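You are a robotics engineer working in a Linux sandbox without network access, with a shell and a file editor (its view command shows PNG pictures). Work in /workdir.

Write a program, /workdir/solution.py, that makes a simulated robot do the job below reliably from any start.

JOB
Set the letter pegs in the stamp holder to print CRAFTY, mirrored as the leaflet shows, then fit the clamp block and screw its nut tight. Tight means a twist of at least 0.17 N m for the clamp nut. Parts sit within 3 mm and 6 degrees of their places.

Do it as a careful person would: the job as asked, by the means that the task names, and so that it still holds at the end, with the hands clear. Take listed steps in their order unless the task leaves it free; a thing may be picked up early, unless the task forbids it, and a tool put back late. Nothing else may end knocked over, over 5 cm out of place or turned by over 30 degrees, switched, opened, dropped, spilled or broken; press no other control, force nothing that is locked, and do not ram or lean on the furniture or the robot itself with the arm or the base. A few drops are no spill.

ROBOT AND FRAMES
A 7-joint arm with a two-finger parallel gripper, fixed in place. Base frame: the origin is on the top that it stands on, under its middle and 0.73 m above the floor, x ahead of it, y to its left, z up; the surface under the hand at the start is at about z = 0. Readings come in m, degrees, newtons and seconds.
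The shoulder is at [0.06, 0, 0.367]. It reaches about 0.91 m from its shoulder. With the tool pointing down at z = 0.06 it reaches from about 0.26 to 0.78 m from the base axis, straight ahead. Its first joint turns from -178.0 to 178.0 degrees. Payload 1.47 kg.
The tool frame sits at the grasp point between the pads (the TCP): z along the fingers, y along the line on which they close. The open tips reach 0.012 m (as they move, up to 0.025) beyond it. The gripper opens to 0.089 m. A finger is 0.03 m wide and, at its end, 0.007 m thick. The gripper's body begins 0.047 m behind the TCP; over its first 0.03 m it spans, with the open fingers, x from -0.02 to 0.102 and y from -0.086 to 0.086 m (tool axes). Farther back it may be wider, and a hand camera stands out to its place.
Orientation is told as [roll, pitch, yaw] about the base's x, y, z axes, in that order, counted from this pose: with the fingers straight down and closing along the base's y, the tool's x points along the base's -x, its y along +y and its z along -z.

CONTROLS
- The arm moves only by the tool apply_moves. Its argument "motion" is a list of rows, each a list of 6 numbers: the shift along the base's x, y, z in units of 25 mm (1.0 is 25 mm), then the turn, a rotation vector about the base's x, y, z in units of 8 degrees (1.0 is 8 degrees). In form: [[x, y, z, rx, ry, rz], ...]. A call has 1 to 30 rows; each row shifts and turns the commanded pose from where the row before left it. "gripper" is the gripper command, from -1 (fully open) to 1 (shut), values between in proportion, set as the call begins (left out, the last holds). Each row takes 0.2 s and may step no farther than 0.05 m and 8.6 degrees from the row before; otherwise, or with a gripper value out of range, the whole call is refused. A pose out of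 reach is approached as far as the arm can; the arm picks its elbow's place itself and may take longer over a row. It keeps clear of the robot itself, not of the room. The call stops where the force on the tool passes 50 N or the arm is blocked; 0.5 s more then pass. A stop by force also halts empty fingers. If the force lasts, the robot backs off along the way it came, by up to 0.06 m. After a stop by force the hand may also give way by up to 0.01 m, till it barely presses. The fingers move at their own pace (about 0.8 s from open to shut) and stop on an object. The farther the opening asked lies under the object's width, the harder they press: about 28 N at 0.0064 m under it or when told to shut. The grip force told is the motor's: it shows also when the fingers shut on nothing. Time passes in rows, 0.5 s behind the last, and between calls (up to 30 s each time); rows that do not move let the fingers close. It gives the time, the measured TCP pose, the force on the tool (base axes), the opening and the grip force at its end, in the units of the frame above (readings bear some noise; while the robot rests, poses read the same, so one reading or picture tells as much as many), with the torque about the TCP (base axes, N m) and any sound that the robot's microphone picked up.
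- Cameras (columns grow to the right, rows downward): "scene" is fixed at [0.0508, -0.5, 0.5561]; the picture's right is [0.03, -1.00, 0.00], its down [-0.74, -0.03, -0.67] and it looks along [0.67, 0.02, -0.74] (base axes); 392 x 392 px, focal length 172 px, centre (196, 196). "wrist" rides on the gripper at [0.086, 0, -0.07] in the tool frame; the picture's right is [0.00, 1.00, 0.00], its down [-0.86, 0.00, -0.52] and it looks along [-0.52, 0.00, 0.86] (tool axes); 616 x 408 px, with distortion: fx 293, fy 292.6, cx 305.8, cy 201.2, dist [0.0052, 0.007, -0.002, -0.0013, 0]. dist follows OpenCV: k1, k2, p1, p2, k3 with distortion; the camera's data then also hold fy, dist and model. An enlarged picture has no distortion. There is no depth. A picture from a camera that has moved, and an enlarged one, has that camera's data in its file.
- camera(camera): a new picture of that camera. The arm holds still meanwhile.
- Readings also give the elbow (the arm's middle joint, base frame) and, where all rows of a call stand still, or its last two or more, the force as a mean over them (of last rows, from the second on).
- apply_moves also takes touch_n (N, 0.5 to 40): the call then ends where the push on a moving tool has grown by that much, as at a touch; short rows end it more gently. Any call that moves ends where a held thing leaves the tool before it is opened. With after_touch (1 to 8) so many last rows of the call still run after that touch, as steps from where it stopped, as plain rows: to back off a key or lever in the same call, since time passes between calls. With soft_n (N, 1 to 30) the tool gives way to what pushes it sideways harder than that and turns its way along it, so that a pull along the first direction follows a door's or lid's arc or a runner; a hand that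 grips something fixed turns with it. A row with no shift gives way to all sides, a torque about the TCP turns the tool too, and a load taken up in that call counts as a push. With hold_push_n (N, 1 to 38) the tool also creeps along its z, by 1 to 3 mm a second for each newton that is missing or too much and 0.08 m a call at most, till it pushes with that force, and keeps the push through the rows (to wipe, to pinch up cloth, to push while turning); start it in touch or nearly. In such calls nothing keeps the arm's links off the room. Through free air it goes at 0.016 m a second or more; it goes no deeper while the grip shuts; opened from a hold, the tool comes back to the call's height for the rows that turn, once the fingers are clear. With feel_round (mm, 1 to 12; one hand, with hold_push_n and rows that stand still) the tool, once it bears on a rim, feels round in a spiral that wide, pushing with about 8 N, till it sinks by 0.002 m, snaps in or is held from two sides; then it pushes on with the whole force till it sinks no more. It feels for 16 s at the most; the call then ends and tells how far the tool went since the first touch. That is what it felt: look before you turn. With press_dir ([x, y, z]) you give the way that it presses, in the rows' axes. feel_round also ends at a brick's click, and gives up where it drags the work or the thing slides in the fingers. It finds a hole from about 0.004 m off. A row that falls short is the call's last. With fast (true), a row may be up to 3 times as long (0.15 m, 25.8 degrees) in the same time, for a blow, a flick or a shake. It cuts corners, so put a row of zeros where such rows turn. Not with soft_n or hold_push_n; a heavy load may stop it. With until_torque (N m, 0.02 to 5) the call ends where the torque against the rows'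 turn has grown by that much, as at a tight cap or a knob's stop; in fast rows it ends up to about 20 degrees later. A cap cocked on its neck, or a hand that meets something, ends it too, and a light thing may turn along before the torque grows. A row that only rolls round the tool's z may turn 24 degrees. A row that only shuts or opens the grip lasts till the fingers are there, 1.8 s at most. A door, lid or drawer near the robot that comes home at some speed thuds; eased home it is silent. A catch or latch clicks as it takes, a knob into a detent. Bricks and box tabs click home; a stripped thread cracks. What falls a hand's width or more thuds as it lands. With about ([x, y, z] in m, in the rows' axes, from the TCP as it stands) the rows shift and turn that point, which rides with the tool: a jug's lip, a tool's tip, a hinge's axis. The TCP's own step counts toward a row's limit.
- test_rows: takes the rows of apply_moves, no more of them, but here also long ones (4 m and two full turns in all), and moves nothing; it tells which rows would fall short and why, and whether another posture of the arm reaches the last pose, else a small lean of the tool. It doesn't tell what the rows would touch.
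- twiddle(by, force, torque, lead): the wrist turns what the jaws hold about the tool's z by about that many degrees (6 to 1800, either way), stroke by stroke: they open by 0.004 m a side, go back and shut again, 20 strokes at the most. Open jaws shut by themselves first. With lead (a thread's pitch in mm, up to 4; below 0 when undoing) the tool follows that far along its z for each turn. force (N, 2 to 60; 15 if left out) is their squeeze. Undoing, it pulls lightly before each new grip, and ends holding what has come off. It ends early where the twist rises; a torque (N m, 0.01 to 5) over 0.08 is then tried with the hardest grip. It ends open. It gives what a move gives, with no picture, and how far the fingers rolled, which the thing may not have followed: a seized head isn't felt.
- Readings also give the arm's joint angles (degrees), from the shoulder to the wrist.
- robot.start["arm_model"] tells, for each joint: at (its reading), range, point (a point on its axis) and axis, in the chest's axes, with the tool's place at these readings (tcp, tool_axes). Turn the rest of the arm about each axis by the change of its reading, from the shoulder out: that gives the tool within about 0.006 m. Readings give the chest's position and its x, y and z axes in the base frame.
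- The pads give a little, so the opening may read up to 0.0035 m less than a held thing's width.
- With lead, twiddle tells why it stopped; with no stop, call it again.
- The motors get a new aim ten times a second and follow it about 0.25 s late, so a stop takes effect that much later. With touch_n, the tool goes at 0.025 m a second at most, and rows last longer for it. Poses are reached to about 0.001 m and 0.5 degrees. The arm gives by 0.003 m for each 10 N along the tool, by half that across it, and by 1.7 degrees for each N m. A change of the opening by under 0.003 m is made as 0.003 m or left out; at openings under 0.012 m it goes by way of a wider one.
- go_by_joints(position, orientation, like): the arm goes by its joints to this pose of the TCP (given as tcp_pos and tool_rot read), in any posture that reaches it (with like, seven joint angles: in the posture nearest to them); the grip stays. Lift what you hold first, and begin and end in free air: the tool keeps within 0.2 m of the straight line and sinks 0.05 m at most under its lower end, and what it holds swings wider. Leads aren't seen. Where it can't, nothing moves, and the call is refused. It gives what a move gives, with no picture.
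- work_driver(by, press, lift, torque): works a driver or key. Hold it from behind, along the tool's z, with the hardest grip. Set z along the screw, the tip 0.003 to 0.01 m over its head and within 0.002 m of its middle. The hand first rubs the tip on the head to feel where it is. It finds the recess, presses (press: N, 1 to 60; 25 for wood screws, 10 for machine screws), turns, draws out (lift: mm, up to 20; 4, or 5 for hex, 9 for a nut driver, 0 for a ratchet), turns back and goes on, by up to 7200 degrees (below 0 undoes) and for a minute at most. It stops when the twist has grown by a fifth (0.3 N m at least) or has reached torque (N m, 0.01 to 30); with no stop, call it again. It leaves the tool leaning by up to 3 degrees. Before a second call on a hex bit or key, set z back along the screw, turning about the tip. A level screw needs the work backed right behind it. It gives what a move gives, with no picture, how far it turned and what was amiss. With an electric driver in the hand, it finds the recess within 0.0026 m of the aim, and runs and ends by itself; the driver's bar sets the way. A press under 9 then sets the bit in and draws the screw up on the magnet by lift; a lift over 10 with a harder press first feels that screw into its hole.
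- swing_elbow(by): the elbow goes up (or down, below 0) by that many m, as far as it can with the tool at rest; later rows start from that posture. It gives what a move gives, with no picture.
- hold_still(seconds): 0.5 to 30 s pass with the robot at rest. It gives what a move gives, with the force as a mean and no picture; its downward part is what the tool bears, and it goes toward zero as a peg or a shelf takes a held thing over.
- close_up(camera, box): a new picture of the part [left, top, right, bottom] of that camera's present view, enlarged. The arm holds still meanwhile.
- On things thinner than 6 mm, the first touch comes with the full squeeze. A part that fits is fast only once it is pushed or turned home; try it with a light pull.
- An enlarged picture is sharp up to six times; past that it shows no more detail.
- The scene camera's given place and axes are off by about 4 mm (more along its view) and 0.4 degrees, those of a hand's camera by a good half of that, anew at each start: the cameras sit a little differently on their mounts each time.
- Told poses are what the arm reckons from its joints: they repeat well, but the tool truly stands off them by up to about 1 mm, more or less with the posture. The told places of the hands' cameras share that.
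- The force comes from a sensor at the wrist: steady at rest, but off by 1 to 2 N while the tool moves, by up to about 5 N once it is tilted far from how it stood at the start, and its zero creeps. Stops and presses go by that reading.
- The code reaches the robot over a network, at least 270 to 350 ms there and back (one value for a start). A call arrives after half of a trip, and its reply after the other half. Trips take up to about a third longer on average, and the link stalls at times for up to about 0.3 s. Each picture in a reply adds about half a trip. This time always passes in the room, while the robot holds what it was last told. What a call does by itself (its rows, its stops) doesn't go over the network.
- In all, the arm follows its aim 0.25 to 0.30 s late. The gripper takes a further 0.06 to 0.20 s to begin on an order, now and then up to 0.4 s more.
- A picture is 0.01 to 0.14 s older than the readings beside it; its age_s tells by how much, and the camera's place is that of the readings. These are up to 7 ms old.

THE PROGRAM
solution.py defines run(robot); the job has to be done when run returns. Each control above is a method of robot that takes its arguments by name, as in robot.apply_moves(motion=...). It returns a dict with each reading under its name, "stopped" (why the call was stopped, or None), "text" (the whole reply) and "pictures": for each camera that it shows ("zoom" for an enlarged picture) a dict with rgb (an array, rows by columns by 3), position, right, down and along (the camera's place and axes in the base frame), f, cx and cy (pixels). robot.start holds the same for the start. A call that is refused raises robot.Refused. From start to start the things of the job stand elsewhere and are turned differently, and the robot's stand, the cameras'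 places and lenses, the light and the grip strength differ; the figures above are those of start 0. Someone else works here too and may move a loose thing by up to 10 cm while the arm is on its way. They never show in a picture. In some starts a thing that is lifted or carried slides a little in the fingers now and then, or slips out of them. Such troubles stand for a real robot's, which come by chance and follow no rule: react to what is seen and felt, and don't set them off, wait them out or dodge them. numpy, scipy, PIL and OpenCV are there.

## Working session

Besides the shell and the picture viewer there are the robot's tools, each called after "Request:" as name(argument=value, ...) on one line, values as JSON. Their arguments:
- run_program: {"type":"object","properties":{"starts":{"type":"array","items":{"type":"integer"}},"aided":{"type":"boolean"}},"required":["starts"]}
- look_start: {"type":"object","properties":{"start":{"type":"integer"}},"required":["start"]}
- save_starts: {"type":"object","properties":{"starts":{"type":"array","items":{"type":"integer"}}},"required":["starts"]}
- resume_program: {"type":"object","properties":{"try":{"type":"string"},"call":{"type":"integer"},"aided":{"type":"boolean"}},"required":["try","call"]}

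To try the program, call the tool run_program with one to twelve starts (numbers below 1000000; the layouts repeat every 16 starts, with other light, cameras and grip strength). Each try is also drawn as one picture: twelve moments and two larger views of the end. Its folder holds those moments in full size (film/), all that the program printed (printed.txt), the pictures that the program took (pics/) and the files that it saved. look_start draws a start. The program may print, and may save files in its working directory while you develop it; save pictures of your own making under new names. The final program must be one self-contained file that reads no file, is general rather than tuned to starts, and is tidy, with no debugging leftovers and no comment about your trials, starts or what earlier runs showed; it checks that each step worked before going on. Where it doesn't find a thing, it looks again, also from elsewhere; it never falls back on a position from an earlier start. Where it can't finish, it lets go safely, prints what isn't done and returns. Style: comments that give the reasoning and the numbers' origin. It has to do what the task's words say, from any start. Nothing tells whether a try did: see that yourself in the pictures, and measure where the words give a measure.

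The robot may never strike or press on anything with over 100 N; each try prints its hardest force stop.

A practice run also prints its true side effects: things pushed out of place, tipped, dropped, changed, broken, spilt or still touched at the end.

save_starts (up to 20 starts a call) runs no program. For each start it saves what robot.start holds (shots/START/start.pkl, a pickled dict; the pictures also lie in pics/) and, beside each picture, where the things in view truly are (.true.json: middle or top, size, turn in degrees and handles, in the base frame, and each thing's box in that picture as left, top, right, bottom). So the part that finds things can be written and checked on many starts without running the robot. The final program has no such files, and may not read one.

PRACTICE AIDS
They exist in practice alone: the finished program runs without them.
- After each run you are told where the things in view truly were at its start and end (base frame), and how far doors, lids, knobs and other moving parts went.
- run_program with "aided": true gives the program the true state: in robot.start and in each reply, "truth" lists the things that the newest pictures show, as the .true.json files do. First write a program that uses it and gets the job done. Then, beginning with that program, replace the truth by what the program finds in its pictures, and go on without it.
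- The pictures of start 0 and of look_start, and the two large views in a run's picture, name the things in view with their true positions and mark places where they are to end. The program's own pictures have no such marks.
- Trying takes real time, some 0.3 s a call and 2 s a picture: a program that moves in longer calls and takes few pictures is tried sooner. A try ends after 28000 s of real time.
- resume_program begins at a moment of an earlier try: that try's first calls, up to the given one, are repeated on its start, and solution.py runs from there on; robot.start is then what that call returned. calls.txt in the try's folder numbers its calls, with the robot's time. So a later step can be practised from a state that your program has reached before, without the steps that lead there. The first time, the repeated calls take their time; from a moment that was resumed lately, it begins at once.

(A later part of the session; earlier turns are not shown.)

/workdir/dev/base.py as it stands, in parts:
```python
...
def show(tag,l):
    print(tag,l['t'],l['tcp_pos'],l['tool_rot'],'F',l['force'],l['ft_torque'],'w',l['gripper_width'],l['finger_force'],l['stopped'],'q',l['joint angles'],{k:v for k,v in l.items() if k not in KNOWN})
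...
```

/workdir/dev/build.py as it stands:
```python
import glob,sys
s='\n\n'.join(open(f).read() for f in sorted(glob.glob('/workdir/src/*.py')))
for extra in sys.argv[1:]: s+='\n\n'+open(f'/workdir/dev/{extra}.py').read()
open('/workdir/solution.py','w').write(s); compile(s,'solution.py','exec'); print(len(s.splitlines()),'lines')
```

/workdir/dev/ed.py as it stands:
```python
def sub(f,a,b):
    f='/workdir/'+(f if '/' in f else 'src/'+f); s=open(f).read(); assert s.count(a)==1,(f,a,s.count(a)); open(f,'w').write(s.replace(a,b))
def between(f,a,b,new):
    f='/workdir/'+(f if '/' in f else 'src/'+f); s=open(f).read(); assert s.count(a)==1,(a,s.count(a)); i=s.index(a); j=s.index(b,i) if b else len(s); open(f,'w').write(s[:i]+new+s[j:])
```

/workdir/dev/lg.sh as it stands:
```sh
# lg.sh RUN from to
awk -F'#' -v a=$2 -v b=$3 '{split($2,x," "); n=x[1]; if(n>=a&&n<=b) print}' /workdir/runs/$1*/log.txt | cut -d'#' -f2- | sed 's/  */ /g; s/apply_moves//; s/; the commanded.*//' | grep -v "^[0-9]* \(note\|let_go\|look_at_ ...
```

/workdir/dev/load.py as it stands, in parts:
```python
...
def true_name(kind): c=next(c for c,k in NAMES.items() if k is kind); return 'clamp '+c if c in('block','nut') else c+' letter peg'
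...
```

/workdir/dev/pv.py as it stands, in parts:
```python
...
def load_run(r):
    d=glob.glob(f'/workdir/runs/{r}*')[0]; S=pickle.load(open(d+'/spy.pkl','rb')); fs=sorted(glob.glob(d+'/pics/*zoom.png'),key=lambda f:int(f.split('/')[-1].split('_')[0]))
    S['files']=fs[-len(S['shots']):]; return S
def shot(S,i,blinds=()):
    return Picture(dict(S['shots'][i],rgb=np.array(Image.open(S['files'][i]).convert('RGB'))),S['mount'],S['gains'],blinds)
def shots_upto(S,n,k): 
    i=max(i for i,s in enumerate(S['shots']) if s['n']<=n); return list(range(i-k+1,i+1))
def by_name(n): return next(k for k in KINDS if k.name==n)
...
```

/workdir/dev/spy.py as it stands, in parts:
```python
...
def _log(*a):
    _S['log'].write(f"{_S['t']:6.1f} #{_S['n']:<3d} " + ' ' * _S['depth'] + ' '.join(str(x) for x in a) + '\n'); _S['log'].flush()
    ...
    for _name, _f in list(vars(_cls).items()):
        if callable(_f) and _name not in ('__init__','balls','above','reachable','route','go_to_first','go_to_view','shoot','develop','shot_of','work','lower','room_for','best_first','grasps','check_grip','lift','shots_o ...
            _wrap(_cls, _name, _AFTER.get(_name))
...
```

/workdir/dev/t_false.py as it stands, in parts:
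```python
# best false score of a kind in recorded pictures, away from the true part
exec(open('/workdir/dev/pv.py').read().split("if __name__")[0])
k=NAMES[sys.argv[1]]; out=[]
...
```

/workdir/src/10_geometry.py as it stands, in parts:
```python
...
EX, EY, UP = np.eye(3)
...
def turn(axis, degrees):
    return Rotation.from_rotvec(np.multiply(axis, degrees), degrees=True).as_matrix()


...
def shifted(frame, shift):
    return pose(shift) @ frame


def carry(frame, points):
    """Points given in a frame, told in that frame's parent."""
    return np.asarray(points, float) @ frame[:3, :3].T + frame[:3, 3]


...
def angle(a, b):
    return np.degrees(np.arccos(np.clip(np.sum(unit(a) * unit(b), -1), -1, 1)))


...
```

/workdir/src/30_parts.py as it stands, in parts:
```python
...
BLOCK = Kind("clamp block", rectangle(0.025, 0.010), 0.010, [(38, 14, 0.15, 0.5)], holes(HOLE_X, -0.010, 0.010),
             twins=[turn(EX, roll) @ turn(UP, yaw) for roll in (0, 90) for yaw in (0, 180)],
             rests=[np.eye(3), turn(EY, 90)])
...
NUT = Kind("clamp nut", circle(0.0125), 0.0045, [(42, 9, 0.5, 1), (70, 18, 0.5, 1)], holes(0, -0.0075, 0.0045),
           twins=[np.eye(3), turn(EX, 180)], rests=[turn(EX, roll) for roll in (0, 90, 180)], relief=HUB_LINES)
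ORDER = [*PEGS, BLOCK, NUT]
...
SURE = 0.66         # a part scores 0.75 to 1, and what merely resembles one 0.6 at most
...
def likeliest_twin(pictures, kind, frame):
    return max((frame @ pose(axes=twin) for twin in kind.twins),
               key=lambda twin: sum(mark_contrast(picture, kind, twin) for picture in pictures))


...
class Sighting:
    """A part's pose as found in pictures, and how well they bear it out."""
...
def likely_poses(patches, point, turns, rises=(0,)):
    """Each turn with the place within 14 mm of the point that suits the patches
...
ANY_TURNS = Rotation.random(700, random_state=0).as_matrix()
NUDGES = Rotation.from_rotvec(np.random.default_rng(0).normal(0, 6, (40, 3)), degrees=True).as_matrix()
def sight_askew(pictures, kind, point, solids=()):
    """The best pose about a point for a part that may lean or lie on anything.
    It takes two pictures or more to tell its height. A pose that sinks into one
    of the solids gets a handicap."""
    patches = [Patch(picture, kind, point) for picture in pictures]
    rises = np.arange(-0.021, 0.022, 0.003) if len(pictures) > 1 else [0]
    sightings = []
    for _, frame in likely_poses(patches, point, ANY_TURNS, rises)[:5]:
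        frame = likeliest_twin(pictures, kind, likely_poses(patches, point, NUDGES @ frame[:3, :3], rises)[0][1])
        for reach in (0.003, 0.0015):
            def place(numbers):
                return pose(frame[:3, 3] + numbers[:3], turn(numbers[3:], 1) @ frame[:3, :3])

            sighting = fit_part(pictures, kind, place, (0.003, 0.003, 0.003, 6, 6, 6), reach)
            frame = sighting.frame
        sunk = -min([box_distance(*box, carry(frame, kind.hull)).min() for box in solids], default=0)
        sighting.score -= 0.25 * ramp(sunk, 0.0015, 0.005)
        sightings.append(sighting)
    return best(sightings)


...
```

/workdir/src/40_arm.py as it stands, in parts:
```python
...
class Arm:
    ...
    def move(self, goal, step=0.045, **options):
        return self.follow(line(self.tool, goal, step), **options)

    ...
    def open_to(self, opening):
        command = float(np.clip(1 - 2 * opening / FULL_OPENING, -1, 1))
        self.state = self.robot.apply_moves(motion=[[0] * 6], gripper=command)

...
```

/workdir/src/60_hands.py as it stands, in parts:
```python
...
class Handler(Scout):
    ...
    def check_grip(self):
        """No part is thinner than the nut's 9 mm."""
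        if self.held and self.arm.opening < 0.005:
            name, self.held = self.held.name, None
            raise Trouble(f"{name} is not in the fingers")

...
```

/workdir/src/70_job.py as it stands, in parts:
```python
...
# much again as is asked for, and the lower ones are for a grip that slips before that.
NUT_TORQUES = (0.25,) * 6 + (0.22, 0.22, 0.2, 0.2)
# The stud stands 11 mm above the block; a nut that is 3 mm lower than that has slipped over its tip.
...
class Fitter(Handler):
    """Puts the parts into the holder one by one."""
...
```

Request:
run_program(starts=[32,35,48,49], aided=true)

```text
start 32: the program ran to its end; ended at 549 s after 221 calls; force stops 0; side effects: none; picture: runs/030_start32/film.png
truly, at the start (base frame, m): red letter peg middle [0.423, -0.393, 0.024], turned 19.0 degrees; white letter peg middle [0.474, -0.45, 0.018], turned 168.0 degrees; orange letter peg middle [0.262, -0.421, 0.024], turned 118.0 degrees; blue letter peg middle [0.286, -0.466, 0.024], turned -115.0 degrees; yellow letter peg middle [0.167, -0.508, 0.018], turned 116.0 degrees; green letter peg middle [0.27, -0.211, 0.024], turned -82.0 degrees; clamp block middle [0.266, -0.299, 0.016], turned -130.0 degrees; clamp nut middle [0.155, -0.642, 0.006], turned -39.0 degrees; stamp holder middle [0.33, -0.455, 0.033], turned -90.0 degrees; stamp project board middle [0.33, -0.455, 0.007], turned -90.0 degrees; pink letter peg middle [0.26, -0.595, 0.024], turned -90.0 degrees; purple letter peg middle [0.4, -0.225, 0.024], turned 0.0 degrees
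truly, at the end (base frame, m): red letter peg middle [0.331, -0.386, 0.046], turned -90.0 degrees; white letter peg middle [0.331, -0.402, 0.046], turned -90.0 degrees; orange letter peg middle [0.331, -0.418, 0.046], turned -90.0 degrees; blue letter peg middle [0.331, -0.434, 0.046], turned -90.0 degrees; yellow letter peg middle [0.331, -0.449, 0.046], turned -90.0 degrees; green letter peg middle [0.331, -0.465, 0.046], turned -90.0 degrees; clamp block middle [0.331, -0.501, 0.038], turned -90.0 degrees; clamp nut middle [0.331, -0.514, 0.054], turned 101.0 degrees; stamp holder middle [0.331, -0.454, 0.033], turned -90.0 degrees; stamp project board middle [0.33, -0.455, 0.007], turned -90.0 degrees; pink letter peg middle [0.26, -0.595, 0.024], turned -90.0 degrees; purple letter peg middle [0.4, -0.225, 0.024], turned 0.0 degrees; stamp leaflet middle [0.624, -0.459, 0.133], turned -90.0 degrees
The stamp is set and its nut is tight.
t 548 cpu 15 calls 221

start 35: the program ran to its end; ended at 712 s after 288 calls; force stops 0; side effects: none; picture: runs/030_start35/film.png
truly, at the start (base frame, m): red letter peg middle [0.747, -0.062, 0.018], turned -26.0 degrees; white letter peg middle [0.431, 0.042, 0.024], turned 1.0 degrees; orange letter peg middle [0.669, -0.154, 0.024], turned 134.0 degrees; blue letter peg middle [0.625, 0.073, 0.01], turned -70.0 degrees; yellow letter peg middle [0.842, -0.24, 0.018], turned 128.0 degrees; green letter peg middle [0.432, -0.103, 0.024], turned -115.0 degrees; clamp block middle [0.71, -0.14, 0.016], turned -36.0 degrees; clamp nut middle [0.571, 0.032, 0.012], turned 62.0 degrees; stamp holder middle [0.52, -0.053, 0.033], turned -45.0 degrees; pink letter peg middle [0.569, -0.202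, 0.024], turned -45.0 degrees; stamp project board middle [0.52, -0.053, 0.007], turned -45.0 degrees
truly, at the end (base frame, m): red letter peg middle [0.471, -0.005, 0.046], turned -45.0 degrees; white letter peg middle [0.482, -0.016, 0.046], turned -45.0 degrees; orange letter peg middle [0.493, -0.027, 0.046], turned -45.0 degrees; blue letter peg middle [0.505, -0.039, 0.046], turned -45.0 degrees; yellow letter peg middle [0.516, -0.05, 0.046], turned -45.0 degrees; green letter peg middle [0.527, -0.061, 0.046], turned -45.0 degrees; clamp block middle [0.552, -0.086, 0.038], turned -45.0 degrees; clamp nut middle [0.562, -0.095, 0.054], turned -91.0 degrees; stamp holder middle [0.519, -0.053, 0.033], turned -45.0 degrees; stamp project board middle [0.52, -0.053, 0.007], turned -45.0 degrees; pink letter peg middle [0.569, -0.202, 0.024], turned -45.0 degrees; stamp leaflet middle [0.718, 0.145, 0.133], turned -45.0 degrees; purple letter peg middle [0.407, 0.159, 0.024], turned 45.0 degrees; sample on an easel middle [0.981, -0.118, 0.119], turned -57.0 degrees
The stamp is set and its nut is tight.
t 711 cpu 24 calls 288

start 48: the program ran to its end; ended at 683 s after 218 calls; force stops 0; side effects: none; picture: runs/030_start48/film.png
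truly, at the start (base frame, m): red letter peg middle [0.423, -0.393, 0.024], turned 19.0 degrees; white letter peg middle [0.474, -0.45, 0.018], turned 168.0 degrees; orange letter peg middle [0.262, -0.421, 0.024], turned 118.0 degrees; blue letter peg middle [0.286, -0.466, 0.024], turned -115.0 degrees; yellow letter peg middle [0.167, -0.508, 0.018], turned 116.0 degrees; green letter peg middle [0.27, -0.211, 0.024], turned -82.0 degrees; clamp block middle [0.266, -0.299, 0.016], turned -130.0 degrees; clamp nut middle [0.155, -0.642, 0.006], turned -39.0 degrees; purple letter peg middle [0.4, -0.225, 0.024], turned 0.0 degrees; stamp leaflet middle [0.624, -0.459, 0.133], turned -90.0 degrees
truly, at the end (base frame, m): red letter peg middle [0.33, -0.386, 0.046], turned -90.0 degrees; white letter peg middle [0.33, -0.402, 0.046], turned -90.0 degrees; orange letter peg middle [0.33, -0.418, 0.046], turned -90.0 degrees; blue letter peg middle [0.33, -0.434, 0.046], turned -90.0 degrees; yellow letter peg middle [0.33, -0.45, 0.046], turned -90.0 degrees; green letter peg middle [0.331, -0.465, 0.046], turned -90.0 degrees; clamp block middle [0.331, -0.502, 0.038], turned -90.0 degrees; clamp nut middle [0.33, -0.514, 0.054], turned -169.0 degrees; stamp holder middle [0.33, -0.454, 0.033], turned -90.0 degrees; stamp project board middle [0.33, -0.455, 0.007], turned -90.0 degrees; pink letter peg middle [0.26, -0.595, 0.024], turned -90.0 degrees; purple letter peg middle [0.4, -0.225, 0.024], turned 0.0 degrees; stamp leaflet middle [0.624, -0.459, 0.133], turned -90.0 degrees
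The stamp is set and its nut is tight.
t 682 cpu 16 calls 218

start 49: the program ran to its end; ended at 849 s after 369 calls; force stops 0; side effects: none; picture: runs/030_start49/film.png
truly, at the start (base frame, m): red letter peg middle [0.293, -0.673, 0.01], turned -180.0 degrees; white letter peg middle [0.157, -0.491, 0.024], turned 155.0 degrees; orange letter peg middle [0.352, -0.602, 0.024], turned -128.0 degrees; blue letter peg middle [0.282, -0.069, 0.024], turned -34.0 degrees; yellow letter peg middle [0.204, -0.237, 0.024], turned -16.0 degrees; green letter peg middle [0.388, -0.179, 0.024], turned 149.0 degrees; clamp block middle [0.195, -0.55, 0.016], turned 34.0 degrees; clamp nut middle [0.337, -0.672, 0.006], turned 24.0 degrees; pink letter peg middle [0.21, -0.495, 0.024], turned -90.0 degrees
truly, at the end (base frame, m): red letter peg middle [0.281, -0.286, 0.046], turned -90.0 degrees; white letter peg middle [0.281, -0.302, 0.046], turned -90.0 degrees; orange letter peg middle [0.281, -0.318, 0.046], turned -90.0 degrees; blue letter peg middle [0.281, -0.334, 0.046], turned -90.0 degrees; yellow letter peg middle [0.281, -0.349, 0.046], turned -90.0 degrees; green letter peg middle [0.281, -0.365, 0.046], turned -90.0 degrees; clamp block middle [0.281, -0.401, 0.038], turned -90.0 degrees; clamp nut middle [0.281, -0.414, 0.054], turned -123.0 degrees; stamp holder middle [0.281, -0.354, 0.033], turned -90.0 degrees; stamp project board middle [0.28, -0.355, 0.007], turned -90.0 degrees; pink letter peg middle [0.21, -0.495, 0.024], turned -90.0 degrees; purple letter peg middle [0.35, -0.125, 0.024], turned 0.0 degrees; stamp leaflet middle [0.544, -0.327, 0.133], turned -87.0 degrees
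Setback: the way was cut short (stopped in row 4: the held thing left the tool; the commanded pose is now the measured one).
While freeing the hand: peg R is not in the fingers.
The stamp is set and its nut is tight.
t 848 cpu 43 calls 369
```

```bash
cd /workdir; python dev/rep.py 30 | cut -c1-500; grep twiddle runs/030_start48/log.txt | cut -c1-250;  grep twiddle runs/030_start32/log.txt | cut -c1-250
```

```text
030_start32 547.9 s: 
030_start35 711.1 s: #75 F turni 16 p0; #120 A turni 16 p0; #127 A ~ held 0.64; #145 A turni 16 p30; #153 A ~ held 0.67; #181 R turni 20 p50; #188 R ~ held 0.69; #260 SLID nut 0,5
030_start48 682.1 s: 
030_start49 847.9 s: #45 Y turni 16 p10; #70 Y turni 16 p30; #185 !! the way was cut short (stopped in row 4: the held thing l; #187 search peg R; #207 R turni 20 p0; #232 R turni 20 p20; #240 R ~ held 0.67; #319 nut turni 25 p10
 377.0 #189   . twiddle {'by': 720, 'lead': 1.0, 'torque': 0.25} z0.0754 w0.0372 F [0.55, 0.11, 0.97] q7 150  {'fingers rolled': 720.0, 'strokes': 5}
 432.2 #193   . twiddle {'by': 720, 'lead': 1.0, 'torque': 0.25} z0.0756 w0.0376 F [0.58, -0.31, 0.94] q7 150  {'fingers rolled': 720.0, 'strokes': 5}
 486.2 #197   . twiddle {'by': 720, 'lead': 1.0, 'torque': 0.25} z0.0755 w0.0376 F [0.56, -0.44, 1.16] q7 150  {'fingers rolled': 720.0, 'strokes': 5}
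 527.0 #201   . twiddle {'by': 720, 'lead': 1.0, 'torque': 0.25} z0.0771 w0.0367 F [0.72, -0.48, 1.33] q7 19 the twist at the wrist rose to the torque asked fo {'fingers rolled': 208.0, 'strokes': 4}
 598.4 #205   . twiddle {'by': 720, 'lead': 1.0, 'torque': 0.25} z0.0765 w0.0376 F [0.77, -0.15, 1.43] q7 -9  {'fingers rolled': 508.0, 'strokes': 8}
 650.7 #209   . twiddle {'by': 720, 'lead': 1.0, 'torque': 0.25} z0.0766 w0.0376 F [0.83, -0.41, 1.75] q7 151  {'fingers rolled': 720.0, 'strokes': 5}
 675.2 #213   . twiddle {'by': 720, 'lead': 1.0, 'torque': 0.22} z0.0760 w0.0367 F [1.06, -0.27, 1.77] q7 -4 the twist at the wrist rose to the torque asked fo {'fingers rolled': 1.0, 'strokes': 2}
 395.6 #200   . twiddle {'by': 720, 'lead': 1.0, 'torque': 0.25} z0.0765 w0.0364 F [0.0, 0.0, -0.56] q7 152  {'fingers rolled': 720.0, 'strokes': 5}
 448.8 #204   . twiddle {'by': 720, 'lead': 1.0, 'torque': 0.25} z0.0753 w0.0372 F [0.09, -0.56, -0.64] q7 150  {'fingers rolled': 720.0, 'strokes': 5}
 502.0 #208   . twiddle {'by': 720, 'lead': 1.0, 'torque': 0.25} z0.0758 w0.0377 F [-0.17, 0.01, -0.44] q7 150  {'fingers rolled': 720.0, 'strokes': 5}
 526.1 #212   . twiddle {'by': 720, 'lead': 1.0, 'torque': 0.25} z0.0781 w0.0377 F [0.15, 0.26, -0.58] q7 -6 the twist at the wrist rose to the torque asked fo {'fingers rolled': 1.0, 'strokes': 2}
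 541.8 #216   . twiddle {'by': 720, 'lead': 1.0, 'torque': 0.25} z0.0778 w0.0377 F [-0.31, 0.2, -0.66] q7 -3 the twist at the wrist rose to the torque asked fo {'fingers rolled': 1.0, 'strokes': 2}
```

```bash
cd /workdir; cat > /tmp/e.py <<'EOF'
exec(open('/workdir/dev/ed.py').read())
sub('70_job.py','(0.22, 0.22, 0.2, 0.2)','(0.22, 0.22, 0.2, 0.2, 0.185, 0.185)')
EOF
python /tmp/e.py; cat > dev/x_drop.py <<'EOF'
# dev: lets each part fall over the holder once, to practise the recovery
_lu = Fitter.line_up
_TODO = set(ORDER); _RNG = []
def _lu2(self, kind, offset=0.0):
    tool = _lu(self, kind, offset)
    if not _RNG: _RNG.append(np.random.default_rng(int(abs(self.mount[0, 3]) * 1e8)))
    if kind in _TODO:
        _TODO.discard(kind); r = _RNG[0]
        goal = shifted(self.arm.tool, self.bench.holder[:3, :3] @ (r.uniform(-.04, .03), r.uniform(-.014, .014), r.uniform(0, .02)))
        goal[:3, :3] = turn(UP, r.uniform(-35, 35)) @ goal[:3, :3]
        self.arm.move(goal); self.arm.open_to(0.05); self.arm.open_to(0); _log('!! FORCED DROP', kind.name)
        self.check_grip()
    return tool
Fitter.line_up = _lu2
_print = print
def print(*a):
    if not str(a[0]).startswith(('Setback', 'While')): _print(*a)
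EOF
python dev/build.py spy x_drop
```

```text
2011 lines
```

Request:
run_program(starts=[58,53,57], aided=true)

```text
start 58: the program ran to its end; ended at 2604 s after 1371 calls; force stops 0; side effects: none; picture: runs/031_start58/film.png
truly, at the start (base frame, m): red letter peg middle [0.382, -0.244, 0.024], turned 116.0 degrees; white letter peg middle [0.441, -0.325, 0.024], turned 63.0 degrees; orange letter peg middle [0.372, -0.503, 0.024], turned 93.0 degrees; blue letter peg middle [0.263, -0.168, 0.024], turned -172.0 degrees; yellow letter peg middle [0.293, -0.674, 0.018], turned 47.0 degrees; green letter peg middle [0.276, -0.3, 0.024], turned 70.0 degrees; clamp block middle [0.306, -0.143, 0.016], turned -84.0 degrees; clamp nut middle [0.295, -0.589, 0.012], turned 178.0 degrees; stamp leaflet middle [0.618, -0.232, 0.133], turned -89.0 degrees; purple letter peg middle [0.4, -0.075, 0.024], turned 0.0 degrees; stamp holder middle [0.33, -0.305, 0.033], turned -90.0 degrees; stamp project board middle [0.33, -0.305, 0.007], turned -90.0 degrees
truly, at the end (base frame, m): red letter peg middle [0.33, -0.237, 0.046], turned -90.0 degrees; white letter peg middle [0.33, -0.253, 0.046], turned -90.0 degrees; orange letter peg middle [0.33, -0.269, 0.046], turned -90.0 degrees; blue letter peg middle [0.329, -0.284, 0.046], turned -90.0 degrees; yellow letter peg middle [0.329, -0.3, 0.046], turned -91.0 degrees; green letter peg middle [0.329, -0.317, 0.046], turned -90.0 degrees; clamp block middle [0.329, -0.351, 0.038], turned -90.0 degrees; clamp nut middle [0.33, -0.364, 0.054], turned -103.0 degrees; stamp holder middle [0.33, -0.304, 0.033], turned -90.0 degrees; stamp project board middle [0.33, -0.305, 0.007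], turned -90.0 degrees; pink letter peg middle [0.26, -0.445, 0.024], turned -90.0 degrees; purple letter peg middle [0.4, -0.075, 0.024], turned 0.0 degrees; stamp leaflet middle [0.618, -0.232, 0.133], turned -89.0 degrees
The stamp is set and its nut is tight.
t 2603 cpu 288 calls 1371

start 53: the program ran to its end; ended at 1467 s after 807 calls; force stops 0; side effects: none; picture: runs/031_start53/film.png
truly, at the start (base frame, m): red letter peg middle [0.382, -0.652, 0.024], turned -150.0 degrees; white letter peg middle [0.352, -0.507, 0.024], turned -151.0 degrees; orange letter peg middle [0.219, -0.325, 0.024], turned -121.0 degrees; blue letter peg middle [0.375, -0.303, 0.024], turned -56.0 degrees; yellow letter peg middle [0.389, -0.531, 0.024], turned -59.0 degrees; green letter peg middle [0.366, -0.264, 0.024], turned -56.0 degrees; clamp block middle [0.299, -0.133, 0.016], turned 83.0 degrees; clamp nut middle [0.188, -0.45, 0.012], turned 178.0 degrees; purple letter peg middle [0.35, -0.175, 0.024], turned 0.0 degrees; stamp holder middle [0.28, -0.405, 0.033], turned -90.0 degrees; stamp leaflet middle [0.567, -0.363, 0.133], turned -93.0 degrees; stamp project board middle [0.28, -0.405, 0.007], turned -90.0 degrees; pink letter peg middle [0.21, -0.545, 0.024], turned -90.0 degrees
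truly, at the end (base frame, m): red letter peg middle [0.279, -0.336, 0.046], turned -90.0 degrees; white letter peg middle [0.279, -0.352, 0.046], turned -90.0 degrees; orange letter peg middle [0.28, -0.368, 0.046], turned -90.0 degrees; blue letter peg middle [0.28, -0.405, 0.036], turned -59.0 degrees; yellow letter peg middle [0.368, -0.405, 0.014], turned 165.0 degrees; green letter peg middle [0.366, -0.264, 0.024], turned -56.0 degrees; clamp block middle [0.299, -0.133, 0.016], turned 83.0 degrees; clamp nut middle [0.188, -0.45, 0.012], turned 179.0 degrees; pink letter peg middle [0.21, -0.545, 0.024], turned -90.0 degrees
Stopped: peg A is nowhere to be seen. Not done: peg A, peg R, peg C, clamp block, clamp nut.
t 1467 cpu 176 calls 807

start 57: the program ran to its end; ended at 2043 s after 925 calls; force stops 0; side effects: none; picture: runs/031_start57/film.png
truly, at the start (base frame, m): red letter peg middle [0.458, -0.545, 0.024], turned 78.0 degrees; white letter peg middle [0.422, -0.33, 0.024], turned 35.0 degrees; orange letter peg middle [0.21, -0.572, 0.024], turned 61.0 degrees; blue letter peg middle [0.427, -0.391, 0.024], turned -4.0 degrees; yellow letter peg middle [0.444, -0.272, 0.024], turned 99.0 degrees; green letter peg middle [0.283, -0.15, 0.024], turned 160.0 degrees; clamp block middle [0.438, -0.196, 0.016], turned -25.0 degrees; clamp nut middle [0.337, -0.481, 0.012], turned 53.0 degrees; pink letter peg middle [0.26, -0.445, 0.024], turned -90.0 degrees; stamp holder middle [0.33, -0.305, 0.033], turned -90.0 degrees; stamp project board middle [0.33, -0.305, 0.007], turned -90.0 degrees; stamp leaflet middle [0.586, -0.305, 0.133], turned -91.0 degrees
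truly, at the end (base frame, m): red letter peg middle [0.33, -0.237, 0.046], turned -90.0 degrees; white letter peg middle [0.33, -0.252, 0.046], turned -90.0 degrees; orange letter peg middle [0.33, -0.268, 0.046], turned -90.0 degrees; blue letter peg middle [0.33, -0.284, 0.046], turned -90.0 degrees; yellow letter peg middle [0.33, -0.3, 0.046], turned -90.0 degrees; green letter peg middle [0.33, -0.316, 0.046], turned -90.0 degrees; clamp block middle [0.33, -0.351, 0.038], turned -90.0 degrees; clamp nut middle [0.33, -0.365, 0.054], turned -138.0 degrees; stamp holder middle [0.33, -0.305, 0.033], turned -90.0 degrees; stamp project board middle [0.33, -0.305, 0.007], turned -90.0 degrees; stamp leaflet middle [0.586, -0.305, 0.133], turned -91.0 degrees; pink letter peg middle [0.26, -0.445, 0.024], turned -90.0 degrees; purple letter peg middle [0.4, -0.075, 0.024], turned 0.0 degrees; sample on an easel middle [0.61, -0.677, 0.119], turned -102.0 degrees
The stamp is set and its nut is tight.
t 2042 cpu 137 calls 925
```

```bash
cd /workdir; python dev/rep.py 31 | sed 's/!! FORCED DROP/\n  DROP/g; s/#[0-9]* [A-Za-z]* ~ held [0-9.]*; //g; s/#[0-9]* !! [a-zA-Z ]* is not in the fingers; //g' | cut -c1-420
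```

```text
031_start53 1463.0 s: #36 Y turni 16 p10; #63 
  DROP peg Y; #65 search peg Y; #83 Y rough 35 p0; #87 put_aside; #93 search peg Y; #110 Y turni 16 p30; #160 
  DROP peg T; #162 search peg T; #166 make_out peg T; #175 ~ askew x3 peg T 0.18 [28. 18.  ; #186 ~ askew x3 peg T 0.05 [44. 26. 1; #190 make_out peg T; #199 ~ askew x3 peg T 0.20 [31.  1. 1; #208 ~ askew x3 peg T 0.03 [34. 46. 1; #212 make_out peg T; #238 T turni 20 p0; #263 T turni 20 p20; #309 
  DROP peg F; #311 search peg F; #332 F turni 36 p0; #357 F turni 20 p20; #402 
  DROP peg A; #404 search peg A; #424 A turni 20 p20; #464 !! the way was cut short (stopped in row 4: the held thing l; #466 search peg R; #470 make_
031_start57 2042.5 s: #49 !! the way was cut short (stopped in row 11: the held thing ; #51 search peg Y; #68 Y turni 36 p0; #94 Y turni 36 p0; #121 Y turni 20 p20; #149 
  DROP peg Y; #151 search peg Y; #168 Y turni 16 p20; #214 
  DROP peg T; #216 search peg T; #236 T turni 20 p40; #292 !! the way was cut short (stopped in row 6: the held thing l; #294 search peg F; #315 F turni 36 p0; #340 F turni 20 p20; #369 
  DROP peg F; #371 search peg F; #375 make_out peg F; #397 F rough 39 p0; #401 put_aside; #407 search peg F; #415 = False [-0.5  0.1  0. ] e; #418 = False [-0.9  0.3  0. ] e; #427 ~ askew x3 peg T 0.61 [85.  0.  ; #427 search peg T; #436 T turni 20 p0; #515 
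  DROP peg A; #517 search peg
031_start58 2603.3 s: #36 Y turni 16 p0; #63 
  DROP peg Y; #65 search peg Y; #83 Y turni 20 p30; #149 
  DROP peg T; #151 search peg T; #196 ~ askew x3 peg T 0.34 [ 31.  77.; #196 search peg T; #213 ~ askew x3 peg T 0.38 [ 37.  77.; #213 search peg T; #230 ~ askew x3 peg T 0.38 [ 39.  77.; #230 search peg T; #247 ~ askew x3 peg T 0.35 [ 30.  77.; #247 search peg T; #256 !! peg T is not seen in the same place twice; #270 ~ askew x3 peg T 0.28 [ 50.  90.; #270 search peg T; #287 ~ askew x3 peg T 0.43 [ 46.  70.; #287 se
```

```bash
cd /workdir; sh dev/lg.sh 031_start53 440 530 | grep -v "touch_n\|gripper" | cut -c1-170 | head -50
```

```text
440 = peg A 0.96 at [-40.4 -90.5 23. ] err [-1. -0.2 0. ] dyaw 0.3 tilt 0/0
440 = fitting w 20 hold [ 9.5 0. 25. ] pitch 0
444 fit_peg peg A
447 ~ held 0.94 [ 92. 94. 0. 50. 100.] was [ 9.7 0. 25.2] true [10.2 0.9 24.1]
447 = hold [ 9.7 0. 25.2] swivel 0.0 err [-0.9 -0.5 -0.2] dyaw -0.2 tilt 0/1
454 ~ seated 0.91 [90. 86. 0. 50. 51.]
454 = True [-0.7 -0. 0. ] err [-0.2 0.5 0.1] dyaw 0.7 tilt 1/0
454 pick peg R
458 = peg R 0.97 at [125.4 109.7 23. ] err [-0.5 0.2 0. ] dyaw -0.1 tilt 0/0
458 = fitting w 20 hold [-9.5 -0. 25. ] pitch 0
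462 fit_peg peg R
464 .  {} z0.1149 w0.0000 F [0.3, 0.2, 0.8] q7 15 stopped in row 4: the held thing left the tool; th 
464 !! the way was cut short (stopped in row 4: the held thing left the tool
464 !! the way was cut short (stopped in row 4: the held thing left the tool
464 recover
466 search peg R
470 = clamp block 0.68 at [-272. 17.6 16. ] err [-1. -0. 0.] dyaw 2.2 tilt 0/0
470 make_out peg R
470 ~ askew x1 peg R 0.83 [100. 99. 13. 0. 40.] at [ 69.9 124.4 20.3] err [ 1.3 -0.2 6.6] dyaw -51.2 tilt 76/90
470 ~ askew x1 peg R 0.38 [ 68. 15. 39. 0. 100.] at [40.9 -2.8 50.2] err [-126.7 28.2 36.3] dyaw 11.7 tilt 84/90
470 ~ askew x1 peg R 0.30 [51. 13. 23. 2. 86.] at [-4.8 -2.3 50.8] err [-125.8 75.7 37.4] dyaw 113.1 tilt 54/90
470 ~ askew x1 peg R 0.46 [ 82. 15. 30. 0. 100.] at [57.9 -2.9 48.7] err [-126.8 11.2 34.9] dyaw 26.2 tilt 78/90
470 ~ askew x1 peg R 0.45 [ 59. 45. 2. 0. 100.] at [63.9 6.7 52.2] err [-117.3 5.9 37.2] dyaw -7.0 tilt 167/90
470 ~ askew x1 peg R 0.68 [92. 63. 8. 0. 51.] at [ 67.5 122.3 19.4] err [-0.7 2.1 5.4] dyaw -13.1 tilt 87/90
470 ~ askew x1 peg R 0.38 [75. 4. 43. 0. 87.] at [-2.2 0.5 49. ] err [-123.3 71.4 34.4] dyaw 68.7 tilt 129/90
470 ~ askew x1 peg R 0.45 [ 78. 15. 23. 0. 100.] at [58.1 -3. 49.3] err [-127. 11. 35.5] dyaw 28.6 tilt 77/90
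470 ~ askew x1 peg R 0.39 [ 47. 45. 6. 0. 100.] at [41.5 -8.2 50.2] err [-132.1 29.6 36. ] dyaw 170.9 tilt 100/90
470 ~ askew x1 peg R 0.41 [ 80. 7. 47. 0. 100.] at [57.5 0.5 49.8] err [-123.5 13.5 35.6] dyaw 118.6 tilt 102/90
474 = clamp nut 0.90 at [ 44.8 -91.4 13.5] err [-0.3 0.6 -0. ] dyaw -175.9 tilt 0/0
474 make_out peg R
474 ~ askew x1 peg R 0.34 [44. 9. 8. 25. 92.] at [-10.3 -3.5 52.1] err [-127. 81. 38.9] dyaw -100.4 tilt 35/90
474 ~ askew x1 peg R 0.46 [ 51. 38. 5. 24. 100.] at [ 11.9 -20.4 51.3] err [-144.3 58. 38.3] dyaw -3.2 tilt 18/90
474 ~ askew x1 peg R 0.54 [98. 0. 1. 0. 32.] at [-56.2 1. 50.9] err [-122.6 127. 37.6] dyaw 78.3 tilt 49/90
474 ~ askew x1 peg R 0.21 [32. 16. 17. 0. 31.] at [ 37.5 -134.2 19.9] err [-258.2 33.9 5.3] dyaw -3.6 tilt 121/90
474 ~ askew x1 peg R 0.33 [ 36. 14. 7. 33. 100.] at [74. -7.6 50.1] err [-132.4 -4.2 36.7] dyaw -15.9 tilt 54/90
478 = clamp nut 0.98 at [ 43.7 -92.5 13.5] err [-1.4 1.7 -0. ] dyaw -175.9 tilt 0/0
478 make_out peg R
478 ~ askew x1 peg R 0.49 [59. 36. 4. 20. 85.] at [-75.3 -9.2 45.8] err [-133.2 145.5 32.5] dyaw 153.1 tilt 41/90
478 ~ askew x1 peg R 0.28 [ 35. 44. 42. 0. 100.] at [-167.4 -134.4 19.7] err [-257.6 237.8 4.8] dyaw 172.7 tilt 159/90
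478 ~ askew x1 peg R 0.48 [73. 0. 10. 32. 42.] at [-25.6 -0.4 50.3] err [-124. 96.4 37.1] dyaw -101.5 tilt 43/90
478 ~ askew x1 peg R 0.31 [ 50. 20. 26. 0. 100.] at [39.2 -4.9 53.7] err [-128.7 30. 39.2] dyaw 29.6 tilt 123/90
478 ~ askew x1 peg R 0.54 [65. 58. 14. 9. 58.] at [-64.1 -1.6 50.5] err [-125.1 133.4 37.2] dyaw 84.6 tilt 47/90
478 ~ askew x1 peg R 0.50 [ 46. 47. 6. 37. 100.] at [ 48.7 -20.8 42.7] err [-144.7 22.1 29.5] dyaw 172.0 tilt 40/90
478 ~ askew x1 peg R 0.47 [75. 15. 14. 9. 88.] at [ 1.5 -8. 54. ] err [-131.7 69.6 40. ] dyaw 172.9 tilt 88/90
482 = peg R 0.73 at [ 68.5 124.2 14. ] err [1.2 1.1 0. ] dyaw 151.9 tilt 90/90
482 review
485 ~ seated 0.97 [97. 97. 0. 50. 68.]
485 = True [ 0.4 -0.2 0. ] err [-0.1 -0.6 0.1] dyaw -0.2 tilt 0/0
485 ~ seated 0.94 [ 89. 100. 3. 50. 74.]
485 = True [ 0.3 -0.2 0. ] err [-0.2 -0.5 0.1] dyaw -0.2 tilt 0/0
```

```bash
cd /workdir; sh dev/lg.sh 031_start53 485 600 | grep -v "touch_n\|gripper" | grep -v "askew x1 .* 0\.[0-4]" | cut -c1-150 | sed -n 5,45p; cat dev/pv.py | head -20
```

```text
485 ~ seated 0.94 [95. 90. 3. 50. 84.]
485 = True [-0.5 0.1 0. ] err [-1. 0.3 0.1] dyaw 0.8 tilt 1/0
485 ~ seated 0.91 [ 86. 95. 0. 50. 100.]
485 = True [-0.3 -0. 0. ] err [-0.1 0.1 0.1] dyaw 0.8 tilt 0/0
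485 pick peg R
485 examine peg R
494 ~ askew x3 peg R 0.94 [ 92. 95. 2. 50. 100.] at [ 68.6 124. 15. ] err [-1. 0.8 1. ] dyaw -22.7 tilt 90/90
494 can_hold peg R
494 can_hold peg R
498 = peg R 0.87 at [ 68.9 124.1 14. ] err [-0.9 0.5 0. ] dyaw 67.6 tilt 90/90
498 = turning w 36 hold [ 0. 0. 22.2] pitch 0
502 set_down
502 bring_over_spot
502 can_hold peg R
502 can_hold peg R
502 can_hold peg R
502 can_hold peg R
502 can_hold peg R
505 ~ held 0.74 [ 82. 100. 8. 0. 100.] was [ 0. 0. 22.3] true [ 0.1 -0.6 22.6]
505 = hold [ 0. 0. 22.3] swivel 0.0 err [-1.6 -0.2 0.3] dyaw -60.8 tilt 90/90
510 pick peg R
510 examine peg R
519 ~ askew x3 peg R 0.93 [ 92. 92. 1. 50. 100.] at [60.1 90.2 14.8] err [-0.7 0.4 0.8] dyaw 125.3 tilt 90/90
519 can_hold peg R
519 can_hold peg R
523 = peg R 0.98 at [60. 90.9 14. ] err [-0. 0.5 0. ] dyaw -144.4 tilt 90/90
523 = turning w 20 hold [-6. 0. 27.] pitch 20
527 set_down
527 bring_over_spot
527 can_hold peg R
531 ~ held 0.80 [ 75. 78. 0. 50. 100.] was [-6.2 0. 26.7] true [-4.7 0.3 26.2]
531 = hold [-3.5 0. 25.9] swivel 69.0 err [-0.1 0.4 2.2] dyaw 0.0 tilt 1/0
531 = peg E 0.74 at [-232.7 70.3 23. ] err [0.6 2.4 0. ] dyaw 0.4 tilt 0/0
536 pick peg R
540 = peg R 0.96 at [-40.3 -91. 23. ] err [-0.5 0.7 0. ] dyaw -0.2 tilt 0/0
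540 = fitting w 20 hold [ 9.5 0. 25. ] pitch 0
544 fit_peg peg R
547 ~ held 0.90 [ 89. 89. 8. 50. 100.] was [ 9.4 0. 24.4] true [10.2 0.3 25.5]
547 = hold [ 9.2 0. 27.9] swivel 1.1 err [-0.3 -1. -1.4] dyaw 0.0 tilt 1/1
551 !! FORCED DROP peg R
551 !! peg R is not in the fingers
# pv.py RUN cols span call [call...]: crops of the fits recorded by the spy, with the fitted edges
exec(open('/workdir/dev/load.py').read())
import json
from PIL import Image
def load_run(r):
    d=glob.glob(f'/workdir/runs/{r}*')[0]; S=pickle.load(open(d+'/spy.pkl','rb')); fs=sorted(glob.glob(d+'/pics/*zoom.png'),key=lambda f:int(f.split('/')[-1].split('_')[0]))
    S['files']=fs[-len(S['shots']):]; return S
def shot(S,i,blinds=()):
    return Picture(dict(S['shots'][i],rgb=np.array(Image.open(S['files'][i]).convert('RGB'))),S['mount'],S['gains'],blinds)
def shots_upto(S,n,k): 
    i=max(i for i,s in enumerate(S['shots']) if s['n']<=n); return list(range(i-k+1,i+1))
def by_name(n): return next(k for k in KINDS if k.name==n)
class Fake: pass
if __name__=='__main__' and len(sys.argv)>4:
    S=load_run(sys.argv[1]); ims=[]
    for n in map(int,sys.argv[4:]):
        for st in S['state']:
            if st[1]==n:
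                for i in shots_upto(S,n,len(st[3]) if st[0]=='askew' else 1):
                    s=Fake(); s.kind=by_name(st[2]); s.frame=st[-1]; ims.append(crop(shot(S,i),s,260,[f'{n} {st[0]}'],float(sys.argv[3])))
```

```bash
cd /workdir; sed -i "s/'lets_go_on',/'lets_go_on','can_hold',/" dev/spy.py; sh dev/lg.sh 031_start53 551 660 | grep -v "touch_n\|gripper\|can_hold" | grep -v "askew x1 .* 0\.[0-4][0-9] " | cut -c1-150 | sed -n 3,34p
```

```text
551 recover
553 search peg R
557 make_out peg R
557 ~ askew x1 peg R 0.51 [49. 84. 48. 14. 44.] at [-41.1 -2.2 50.1] err [ -5.7 13.5 -31.1] dyaw -179.1 tilt 41/0
561 = clamp nut 0.98 at [ 43.5 -92.7 13.5] err [-1.5 2. -0. ] dyaw -175.9 tilt 0/0
561 make_out peg R
561 ~ askew x1 peg R 0.52 [60. 42. 6. 24. 85.] at [-75.8 -9.8 48.5] err [-13.8 49. -32.7] dyaw -131.5 tilt 40/0
561 ~ askew x1 peg R 0.65 [62. 60. 26. 50. 80.] at [-16.2 8.5 54.2] err [ 4.7 -10.7 -26.8] dyaw 7.5 tilt 5/0
561 ~ askew x1 peg R 0.50 [56. 37. 5. 28. 82.] at [-75.9 -7.4 50. ] err [-11.6 49.1 -31.4] dyaw -134.1 tilt 53/0
561 ~ askew x1 peg R 0.55 [ 54. 43. 6. 43. 100.] at [ 50.3 -22.2 47.3] err [-26.2 -76.4 -34. ] dyaw 67.7 tilt 47/0
561 examine peg R
570 ~ askew x3 peg R 0.91 [ 90. 89. 2. 150. 100.] at [-26.8 2.8 81.7] err [-0.7 -0.1 0.7] dyaw 0.4 tilt 0/0
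570 pick peg R
570 examine peg R
579 ~ askew x3 peg R 0.86 [ 82. 87. 6. 150. 100.] at [-26.7 3. 82.4] err [-0.6 -0.2 1.4] dyaw -0.0 tilt 1/0
584 search peg R
588 = clamp nut 0.69 at [ 44. -91.8 13.5] err [-0.7 1.4 -0. ] dyaw -176.9 tilt 0/0
588 = peg R 0.69 at [ 34.4 -69.9 14. ] err [-2.3 2.8 0. ] dyaw 105.1 tilt 90/90
588 examine peg R
598 ~ askew x3 peg R 0.94 [97. 87. 7. 50. 97.] at [ 35.3 -69.9 14.9] err [-1.2 0.3 0.9] dyaw -119.2 tilt 90/90
602 = clamp nut 0.90 at [ 45. -91.4 13.5] err [-0.3 0.4 -0. ] dyaw -176.9 tilt 0/0
602 = peg R 0.79 at [ 35.5 -69.5 14. ] err [-0.8 -0. 0. ] dyaw -29.0 tilt 90/90
602 = turning w 36 hold [ 8. 0. 20.2] pitch 0
606 set_down
606 bring_over_spot
609 ~ held 0.68 [ 68. 100. 2. 0. 100.] was [ 8.8 0. 20.1] true [ 8.4 0.5 20.2]
609 = hold [ 8.3 0. 21.8] swivel -0.0 err [ 1. -1.1 -1.6] dyaw 87.0 tilt 90/90
614 review
617 ~ seated 0.94 [95. 90. 0. 50. 68.]
617 = True [ 0.2 -0.2 0. ] err [-0.2 -0.7 0.1] dyaw -0.2 tilt 0/0
617 ~ seated 0.98 [ 98. 100. 14. 50. 74.]
617 = True [-0. -0.3 0. ] err [-0.3 -0.4 0.1] dyaw -0.2 tilt 0/0
```

```bash
cd /workdir; sh dev/lg.sh 031_start53 617 720 | grep -v "touch_n\|gripper\|can_hold\|clamp\|make_out" | grep -v "askew x1 .* 0\.[0-3][0-9] " | cut -c1-150 | sed -n 5,30p; python - <<'EOF'
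import pickle
S=pickle.load(open('/workdir/runs/031_start53/spy.pkl','rb')); last=None
for s in S['shots']:
    T=s['truth'].get('blue letter peg')
    if T and s['n']>540:
        k=(tuple(T['centre']),T['yaw'],T.get('tilt'))
        if k!=last: print(s['n'],k); last=k
EOF
```

```text
617 ~ seated 0.94 [98. 92. 25. 50. 84.]
617 = True [-0.9 0.4 0. ] err [-0.6 0.4 0.1] dyaw -0.2 tilt 1/0
617 ~ seated 0.52 [ 54. 48. 17. 33. 100.]
617 = False [-0.5 -0.1 -0. ] err [-1.1 21.1 10.1] dyaw -31.2 tilt 0/90
620 ~ seated 0.23 [22. 29. 17. 11. 89.]
620 = False [-1. -0.4 -0. ] err [-1.1 21.1 10.1] dyaw -31.2 tilt 0/90
620 pick peg A
620 examine peg A
629 ~ askew x3 peg A 0.30 [31. 79. 12. 91. 80.] at [-7.3 0.3 31.5] err [-0.4 8.2 -3.9] dyaw 161.2 tilt 52/90
629 search peg A
633 = peg R 0.72 at [-0.2 86.4 14. ] err [-1.7 -0.9 0. ] dyaw -137.2 tilt 90/90
633 ~ askew x1 peg A 0.76 [ 86. 96. 0. 0. 100.] at [-0.3 -2.9 55.6] err [-3.6 1.4 19.5] dyaw 147.8 tilt 96/90
633 ~ askew x1 peg A 0.78 [ 90. 94. 0. 0. 100.] at [-1. -2.5 49.9] err [-3.2 0. 13.9] dyaw -90.3 tilt 89/90
633 examine peg A
642 ~ askew x3 peg A 0.33 [38. 80. 14. 65. 65.] at [-7.5 -0.1 28.7] err [-0.8 8.3 -6.7] dyaw 153.6 tilt 51/90
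646 ~ askew x1 peg A 0.71 [81. 89. 0. 0. 99.] at [-5.1 -3.2 45.7] err [-3.8 6.1 9.4] dyaw 166.7 tilt 105/90
646 ~ askew x1 peg A 0.63 [ 63. 100. 18. 0. 100.] at [ 1.1 -3.6 49.8] err [-4.2 -1.6 12.9] dyaw -121.9 tilt 151/90
646 examine peg A
655 ~ askew x3 peg A 0.25 [22. 83. 24. 84. 66.] at [-8.2 -2.6 27.1] err [-3.2 9.1 -8.3] dyaw 60.5 tilt 51/90
659 ~ askew x1 peg A 0.66 [ 71. 91. 0. 0. 100.] at [ 4.3 -3.1 50.2] err [-3.5 -4.3 13.2] dyaw 143.7 tilt 159/90
659 examine peg A
669 ~ askew x3 peg A 0.21 [49. 68. 14. 0. 56.] at [-9. 0.5 26.6] err [ -0.1 8.3 -10. ] dyaw 154.3 tilt 129/90
673 = peg E 0.87 at [-230.4 69.8 23. ] err [0. 0.2 0. ] dyaw 0.8 tilt 0/0
673 = peg R 0.68 at [-1.9 86.9 14. ] err [-1.1 0.8 0. ] dyaw -137.4 tilt 90/90
673 ~ askew x1 peg A 0.52 [97. 83. 19. 0. 24.] at [-6.1 4. 49.8] err [ 3.1 7. 13.4] dyaw 125.2 tilt 115/90
677 = peg R 0.70 at [-0.8 88.2 14. ] err [ 0.2 -0.3 0. ] dyaw -137.9 tilt 90/90
547 ((0.279, -0.384, 0.046), -91.0, 0)
584 ((0.28, -0.394, 0.047), -89.0, 31)
587 ((0.28, -0.405, 0.036), -59.0, 90)
```

```bash
cd /workdir
python dev/pv.py 031_start53 3 0.05 642; cp pics/show.png pics/a.png; python dev/pv.py 031_start58 3 0.05 196; python -c "
from PIL import Image
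a,b=Image.open('pics/a.png'),Image.open('pics/show.png'); c=Image.new('RGB',(max(a.width,b.width),a.height+b.height)); c.paste(a,(0,0)); c.paste(b,(0,a.height)); c.save('pics/show.png')"; sh dev/lg.sh 031_start58 151 214 | grep "peg T" | cut -c1-150
```

```text
151 search peg T
171 = peg T 0.71 at [-11. 51.1 16. ] err [ 0.3 -1.8 0. ] dyaw 0.3 tilt 90/90
185 pick peg T
185 examine peg T
196 ~ askew x3 peg T 0.34 [ 31. 77. 2. -18. 100.] at [-11.4 51.9 18.2] err [0.1 0.4 2.2] dyaw 10.6 tilt 92/90
196 search peg T
200 can_hold peg T
200 can_hold peg T
204 = peg T 0.86 at [-11.7 50.8 16. ] err [-1.1 0.6 0. ] dyaw -179.7 tilt 90/90
204 examine peg T
213 ~ askew x3 peg T 0.38 [ 37. 77. 4. -19. 100.] at [-11.2 51.5 17.3] err [-0.4 0.2 1.3] dyaw 3.1 tilt 91/90
213 search peg T
```

View /workdir/pics/show.png

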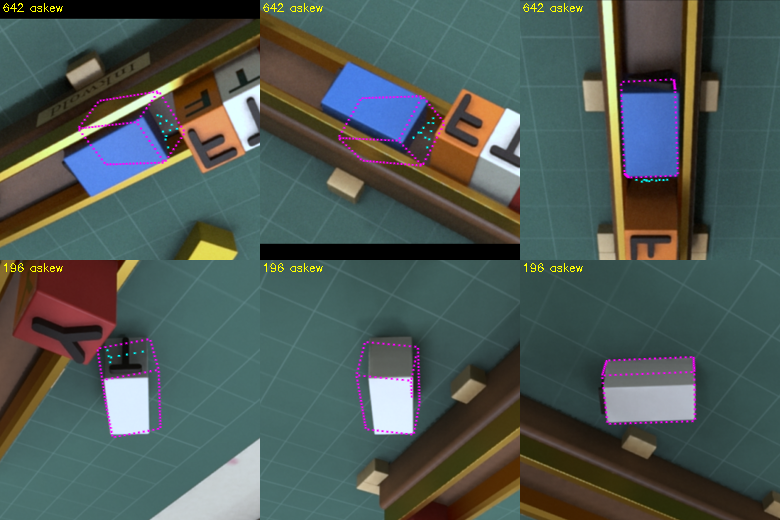

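```bash
cd /workdir; export OMP_NUM_THREADS=1; cat > dev/t_askew.py <<'EOF'
# t_askew.py RUN... : repeats all 3-view fits offline; prints those that are bad before or after
import sys; runs=sys.argv[1:]; sys.argv=sys.argv[:1]
exec(open('/workdir/dev/pv.py').read())
from multiprocessing import Pool
def one(r):
    S=load_run(r); out=[]
    for st in S['state']:
        if st[0]!='askew': continue
        idx=shots_upto(S,st[1],len(st[3])); pics=[shot(S,i,b) for i,b in zip(idx,st[4])]; kind=by_name(st[2])
        T=S['shots'][idx[-1]]['truth'].get(true_name(kind))
        if not T or np.linalg.norm(np.subtract(T['centre'],st[5][0])[:2])>.02: continue
        def err(f): return np.linalg.norm(carry(f,(0,0,.001 if 'peg' in kind.name else -.0015*(kind is NUT)))-T['centre'])*1e3
        old=Sighting(kind,st[-1],pics,0); s=sight_askew(pics,kind,*st[5])
        tl=angle(s.frame[:3,2],UP); dt=abs(tl-T['tilt']); dt=min(dt,abs(180-tl-T['tilt'])) if kind is BLOCK else dt
        out.append((r,st[1],kind.name,round(err(st[-1]),1),round(err(s.frame),1),round(float(s.score),2),round(dt),T['tilt'],round(T['centre'][2]*1e3)))
    return out
if __name__=='__main__':
    res=sum(Pool(2).map(one,runs),[]); print(len(res),'fits; bad now:',sum(x[4]>3 or x[5]<SURE or x[6]>8 for x in res))
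    for x in res:
        if x[3]>3 or x[4]>3 or x[5]<SURE+.03 or x[6]>8: print(*x)
EOF
cat > /tmp/e.py <<'EOF'
exec(open('/workdir/dev/ed.py').read())
sub('30_parts.py','''    sightings = []
    for _, frame in likely_poses(patches, point, ANY_TURNS, rises)[:5]:
        frame = likeliest_twin(pictures, kind, likely_poses(patches, point, NUDGES @ frame[:3, :3], rises)[0][1])
''','''    choices = [NUDGES @ frame[:3, :3] for _, frame in likely_poses(patches, point, ANY_TURNS, rises)[:5]]
    # Most often it lies level after all, so each way of doing that is followed up too.
    choices += [[turn(UP, yaw) @ rest for yaw in range(0, 180, 6)] for rest in kind.rests]
    sightings = []
    for turns in choices:
        frame = likeliest_twin(pictures, kind, likely_poses(patches, point, turns, rises)[0][1])
''')
EOF
python /tmp/e.py; python dev/build.py; time python dev/t_askew.py 031_start58 031_start53 031_start57 027_start33 027_start35 027_start44
```

```text
1915 lines
109 fits; bad now: 0
031_start58 270 peg T 4.4 1.0 0.96 0 90 16
031_start58 361 peg T 9.4 0.9 0.96 0 90 16
031_start53 642 peg A 10.7 1.3 0.91 0 90 36
031_start53 655 peg A 12.7 1.4 0.88 0 90 36
031_start53 669 peg A 13.0 1.3 0.92 0 90 36
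031_start53 732 peg A 14.3 1.2 0.93 0 90 36
031_start53 757 peg A 9.5 1.4 0.9 1 90 36
027_start35 152 peg A 3.7 0.7 0.94 0 90 16
027_start44 113 peg R 1.3 1.3 0.67 0 90 8
real	1m29.873s
user	2m50.660s
sys	0m0.268s
```

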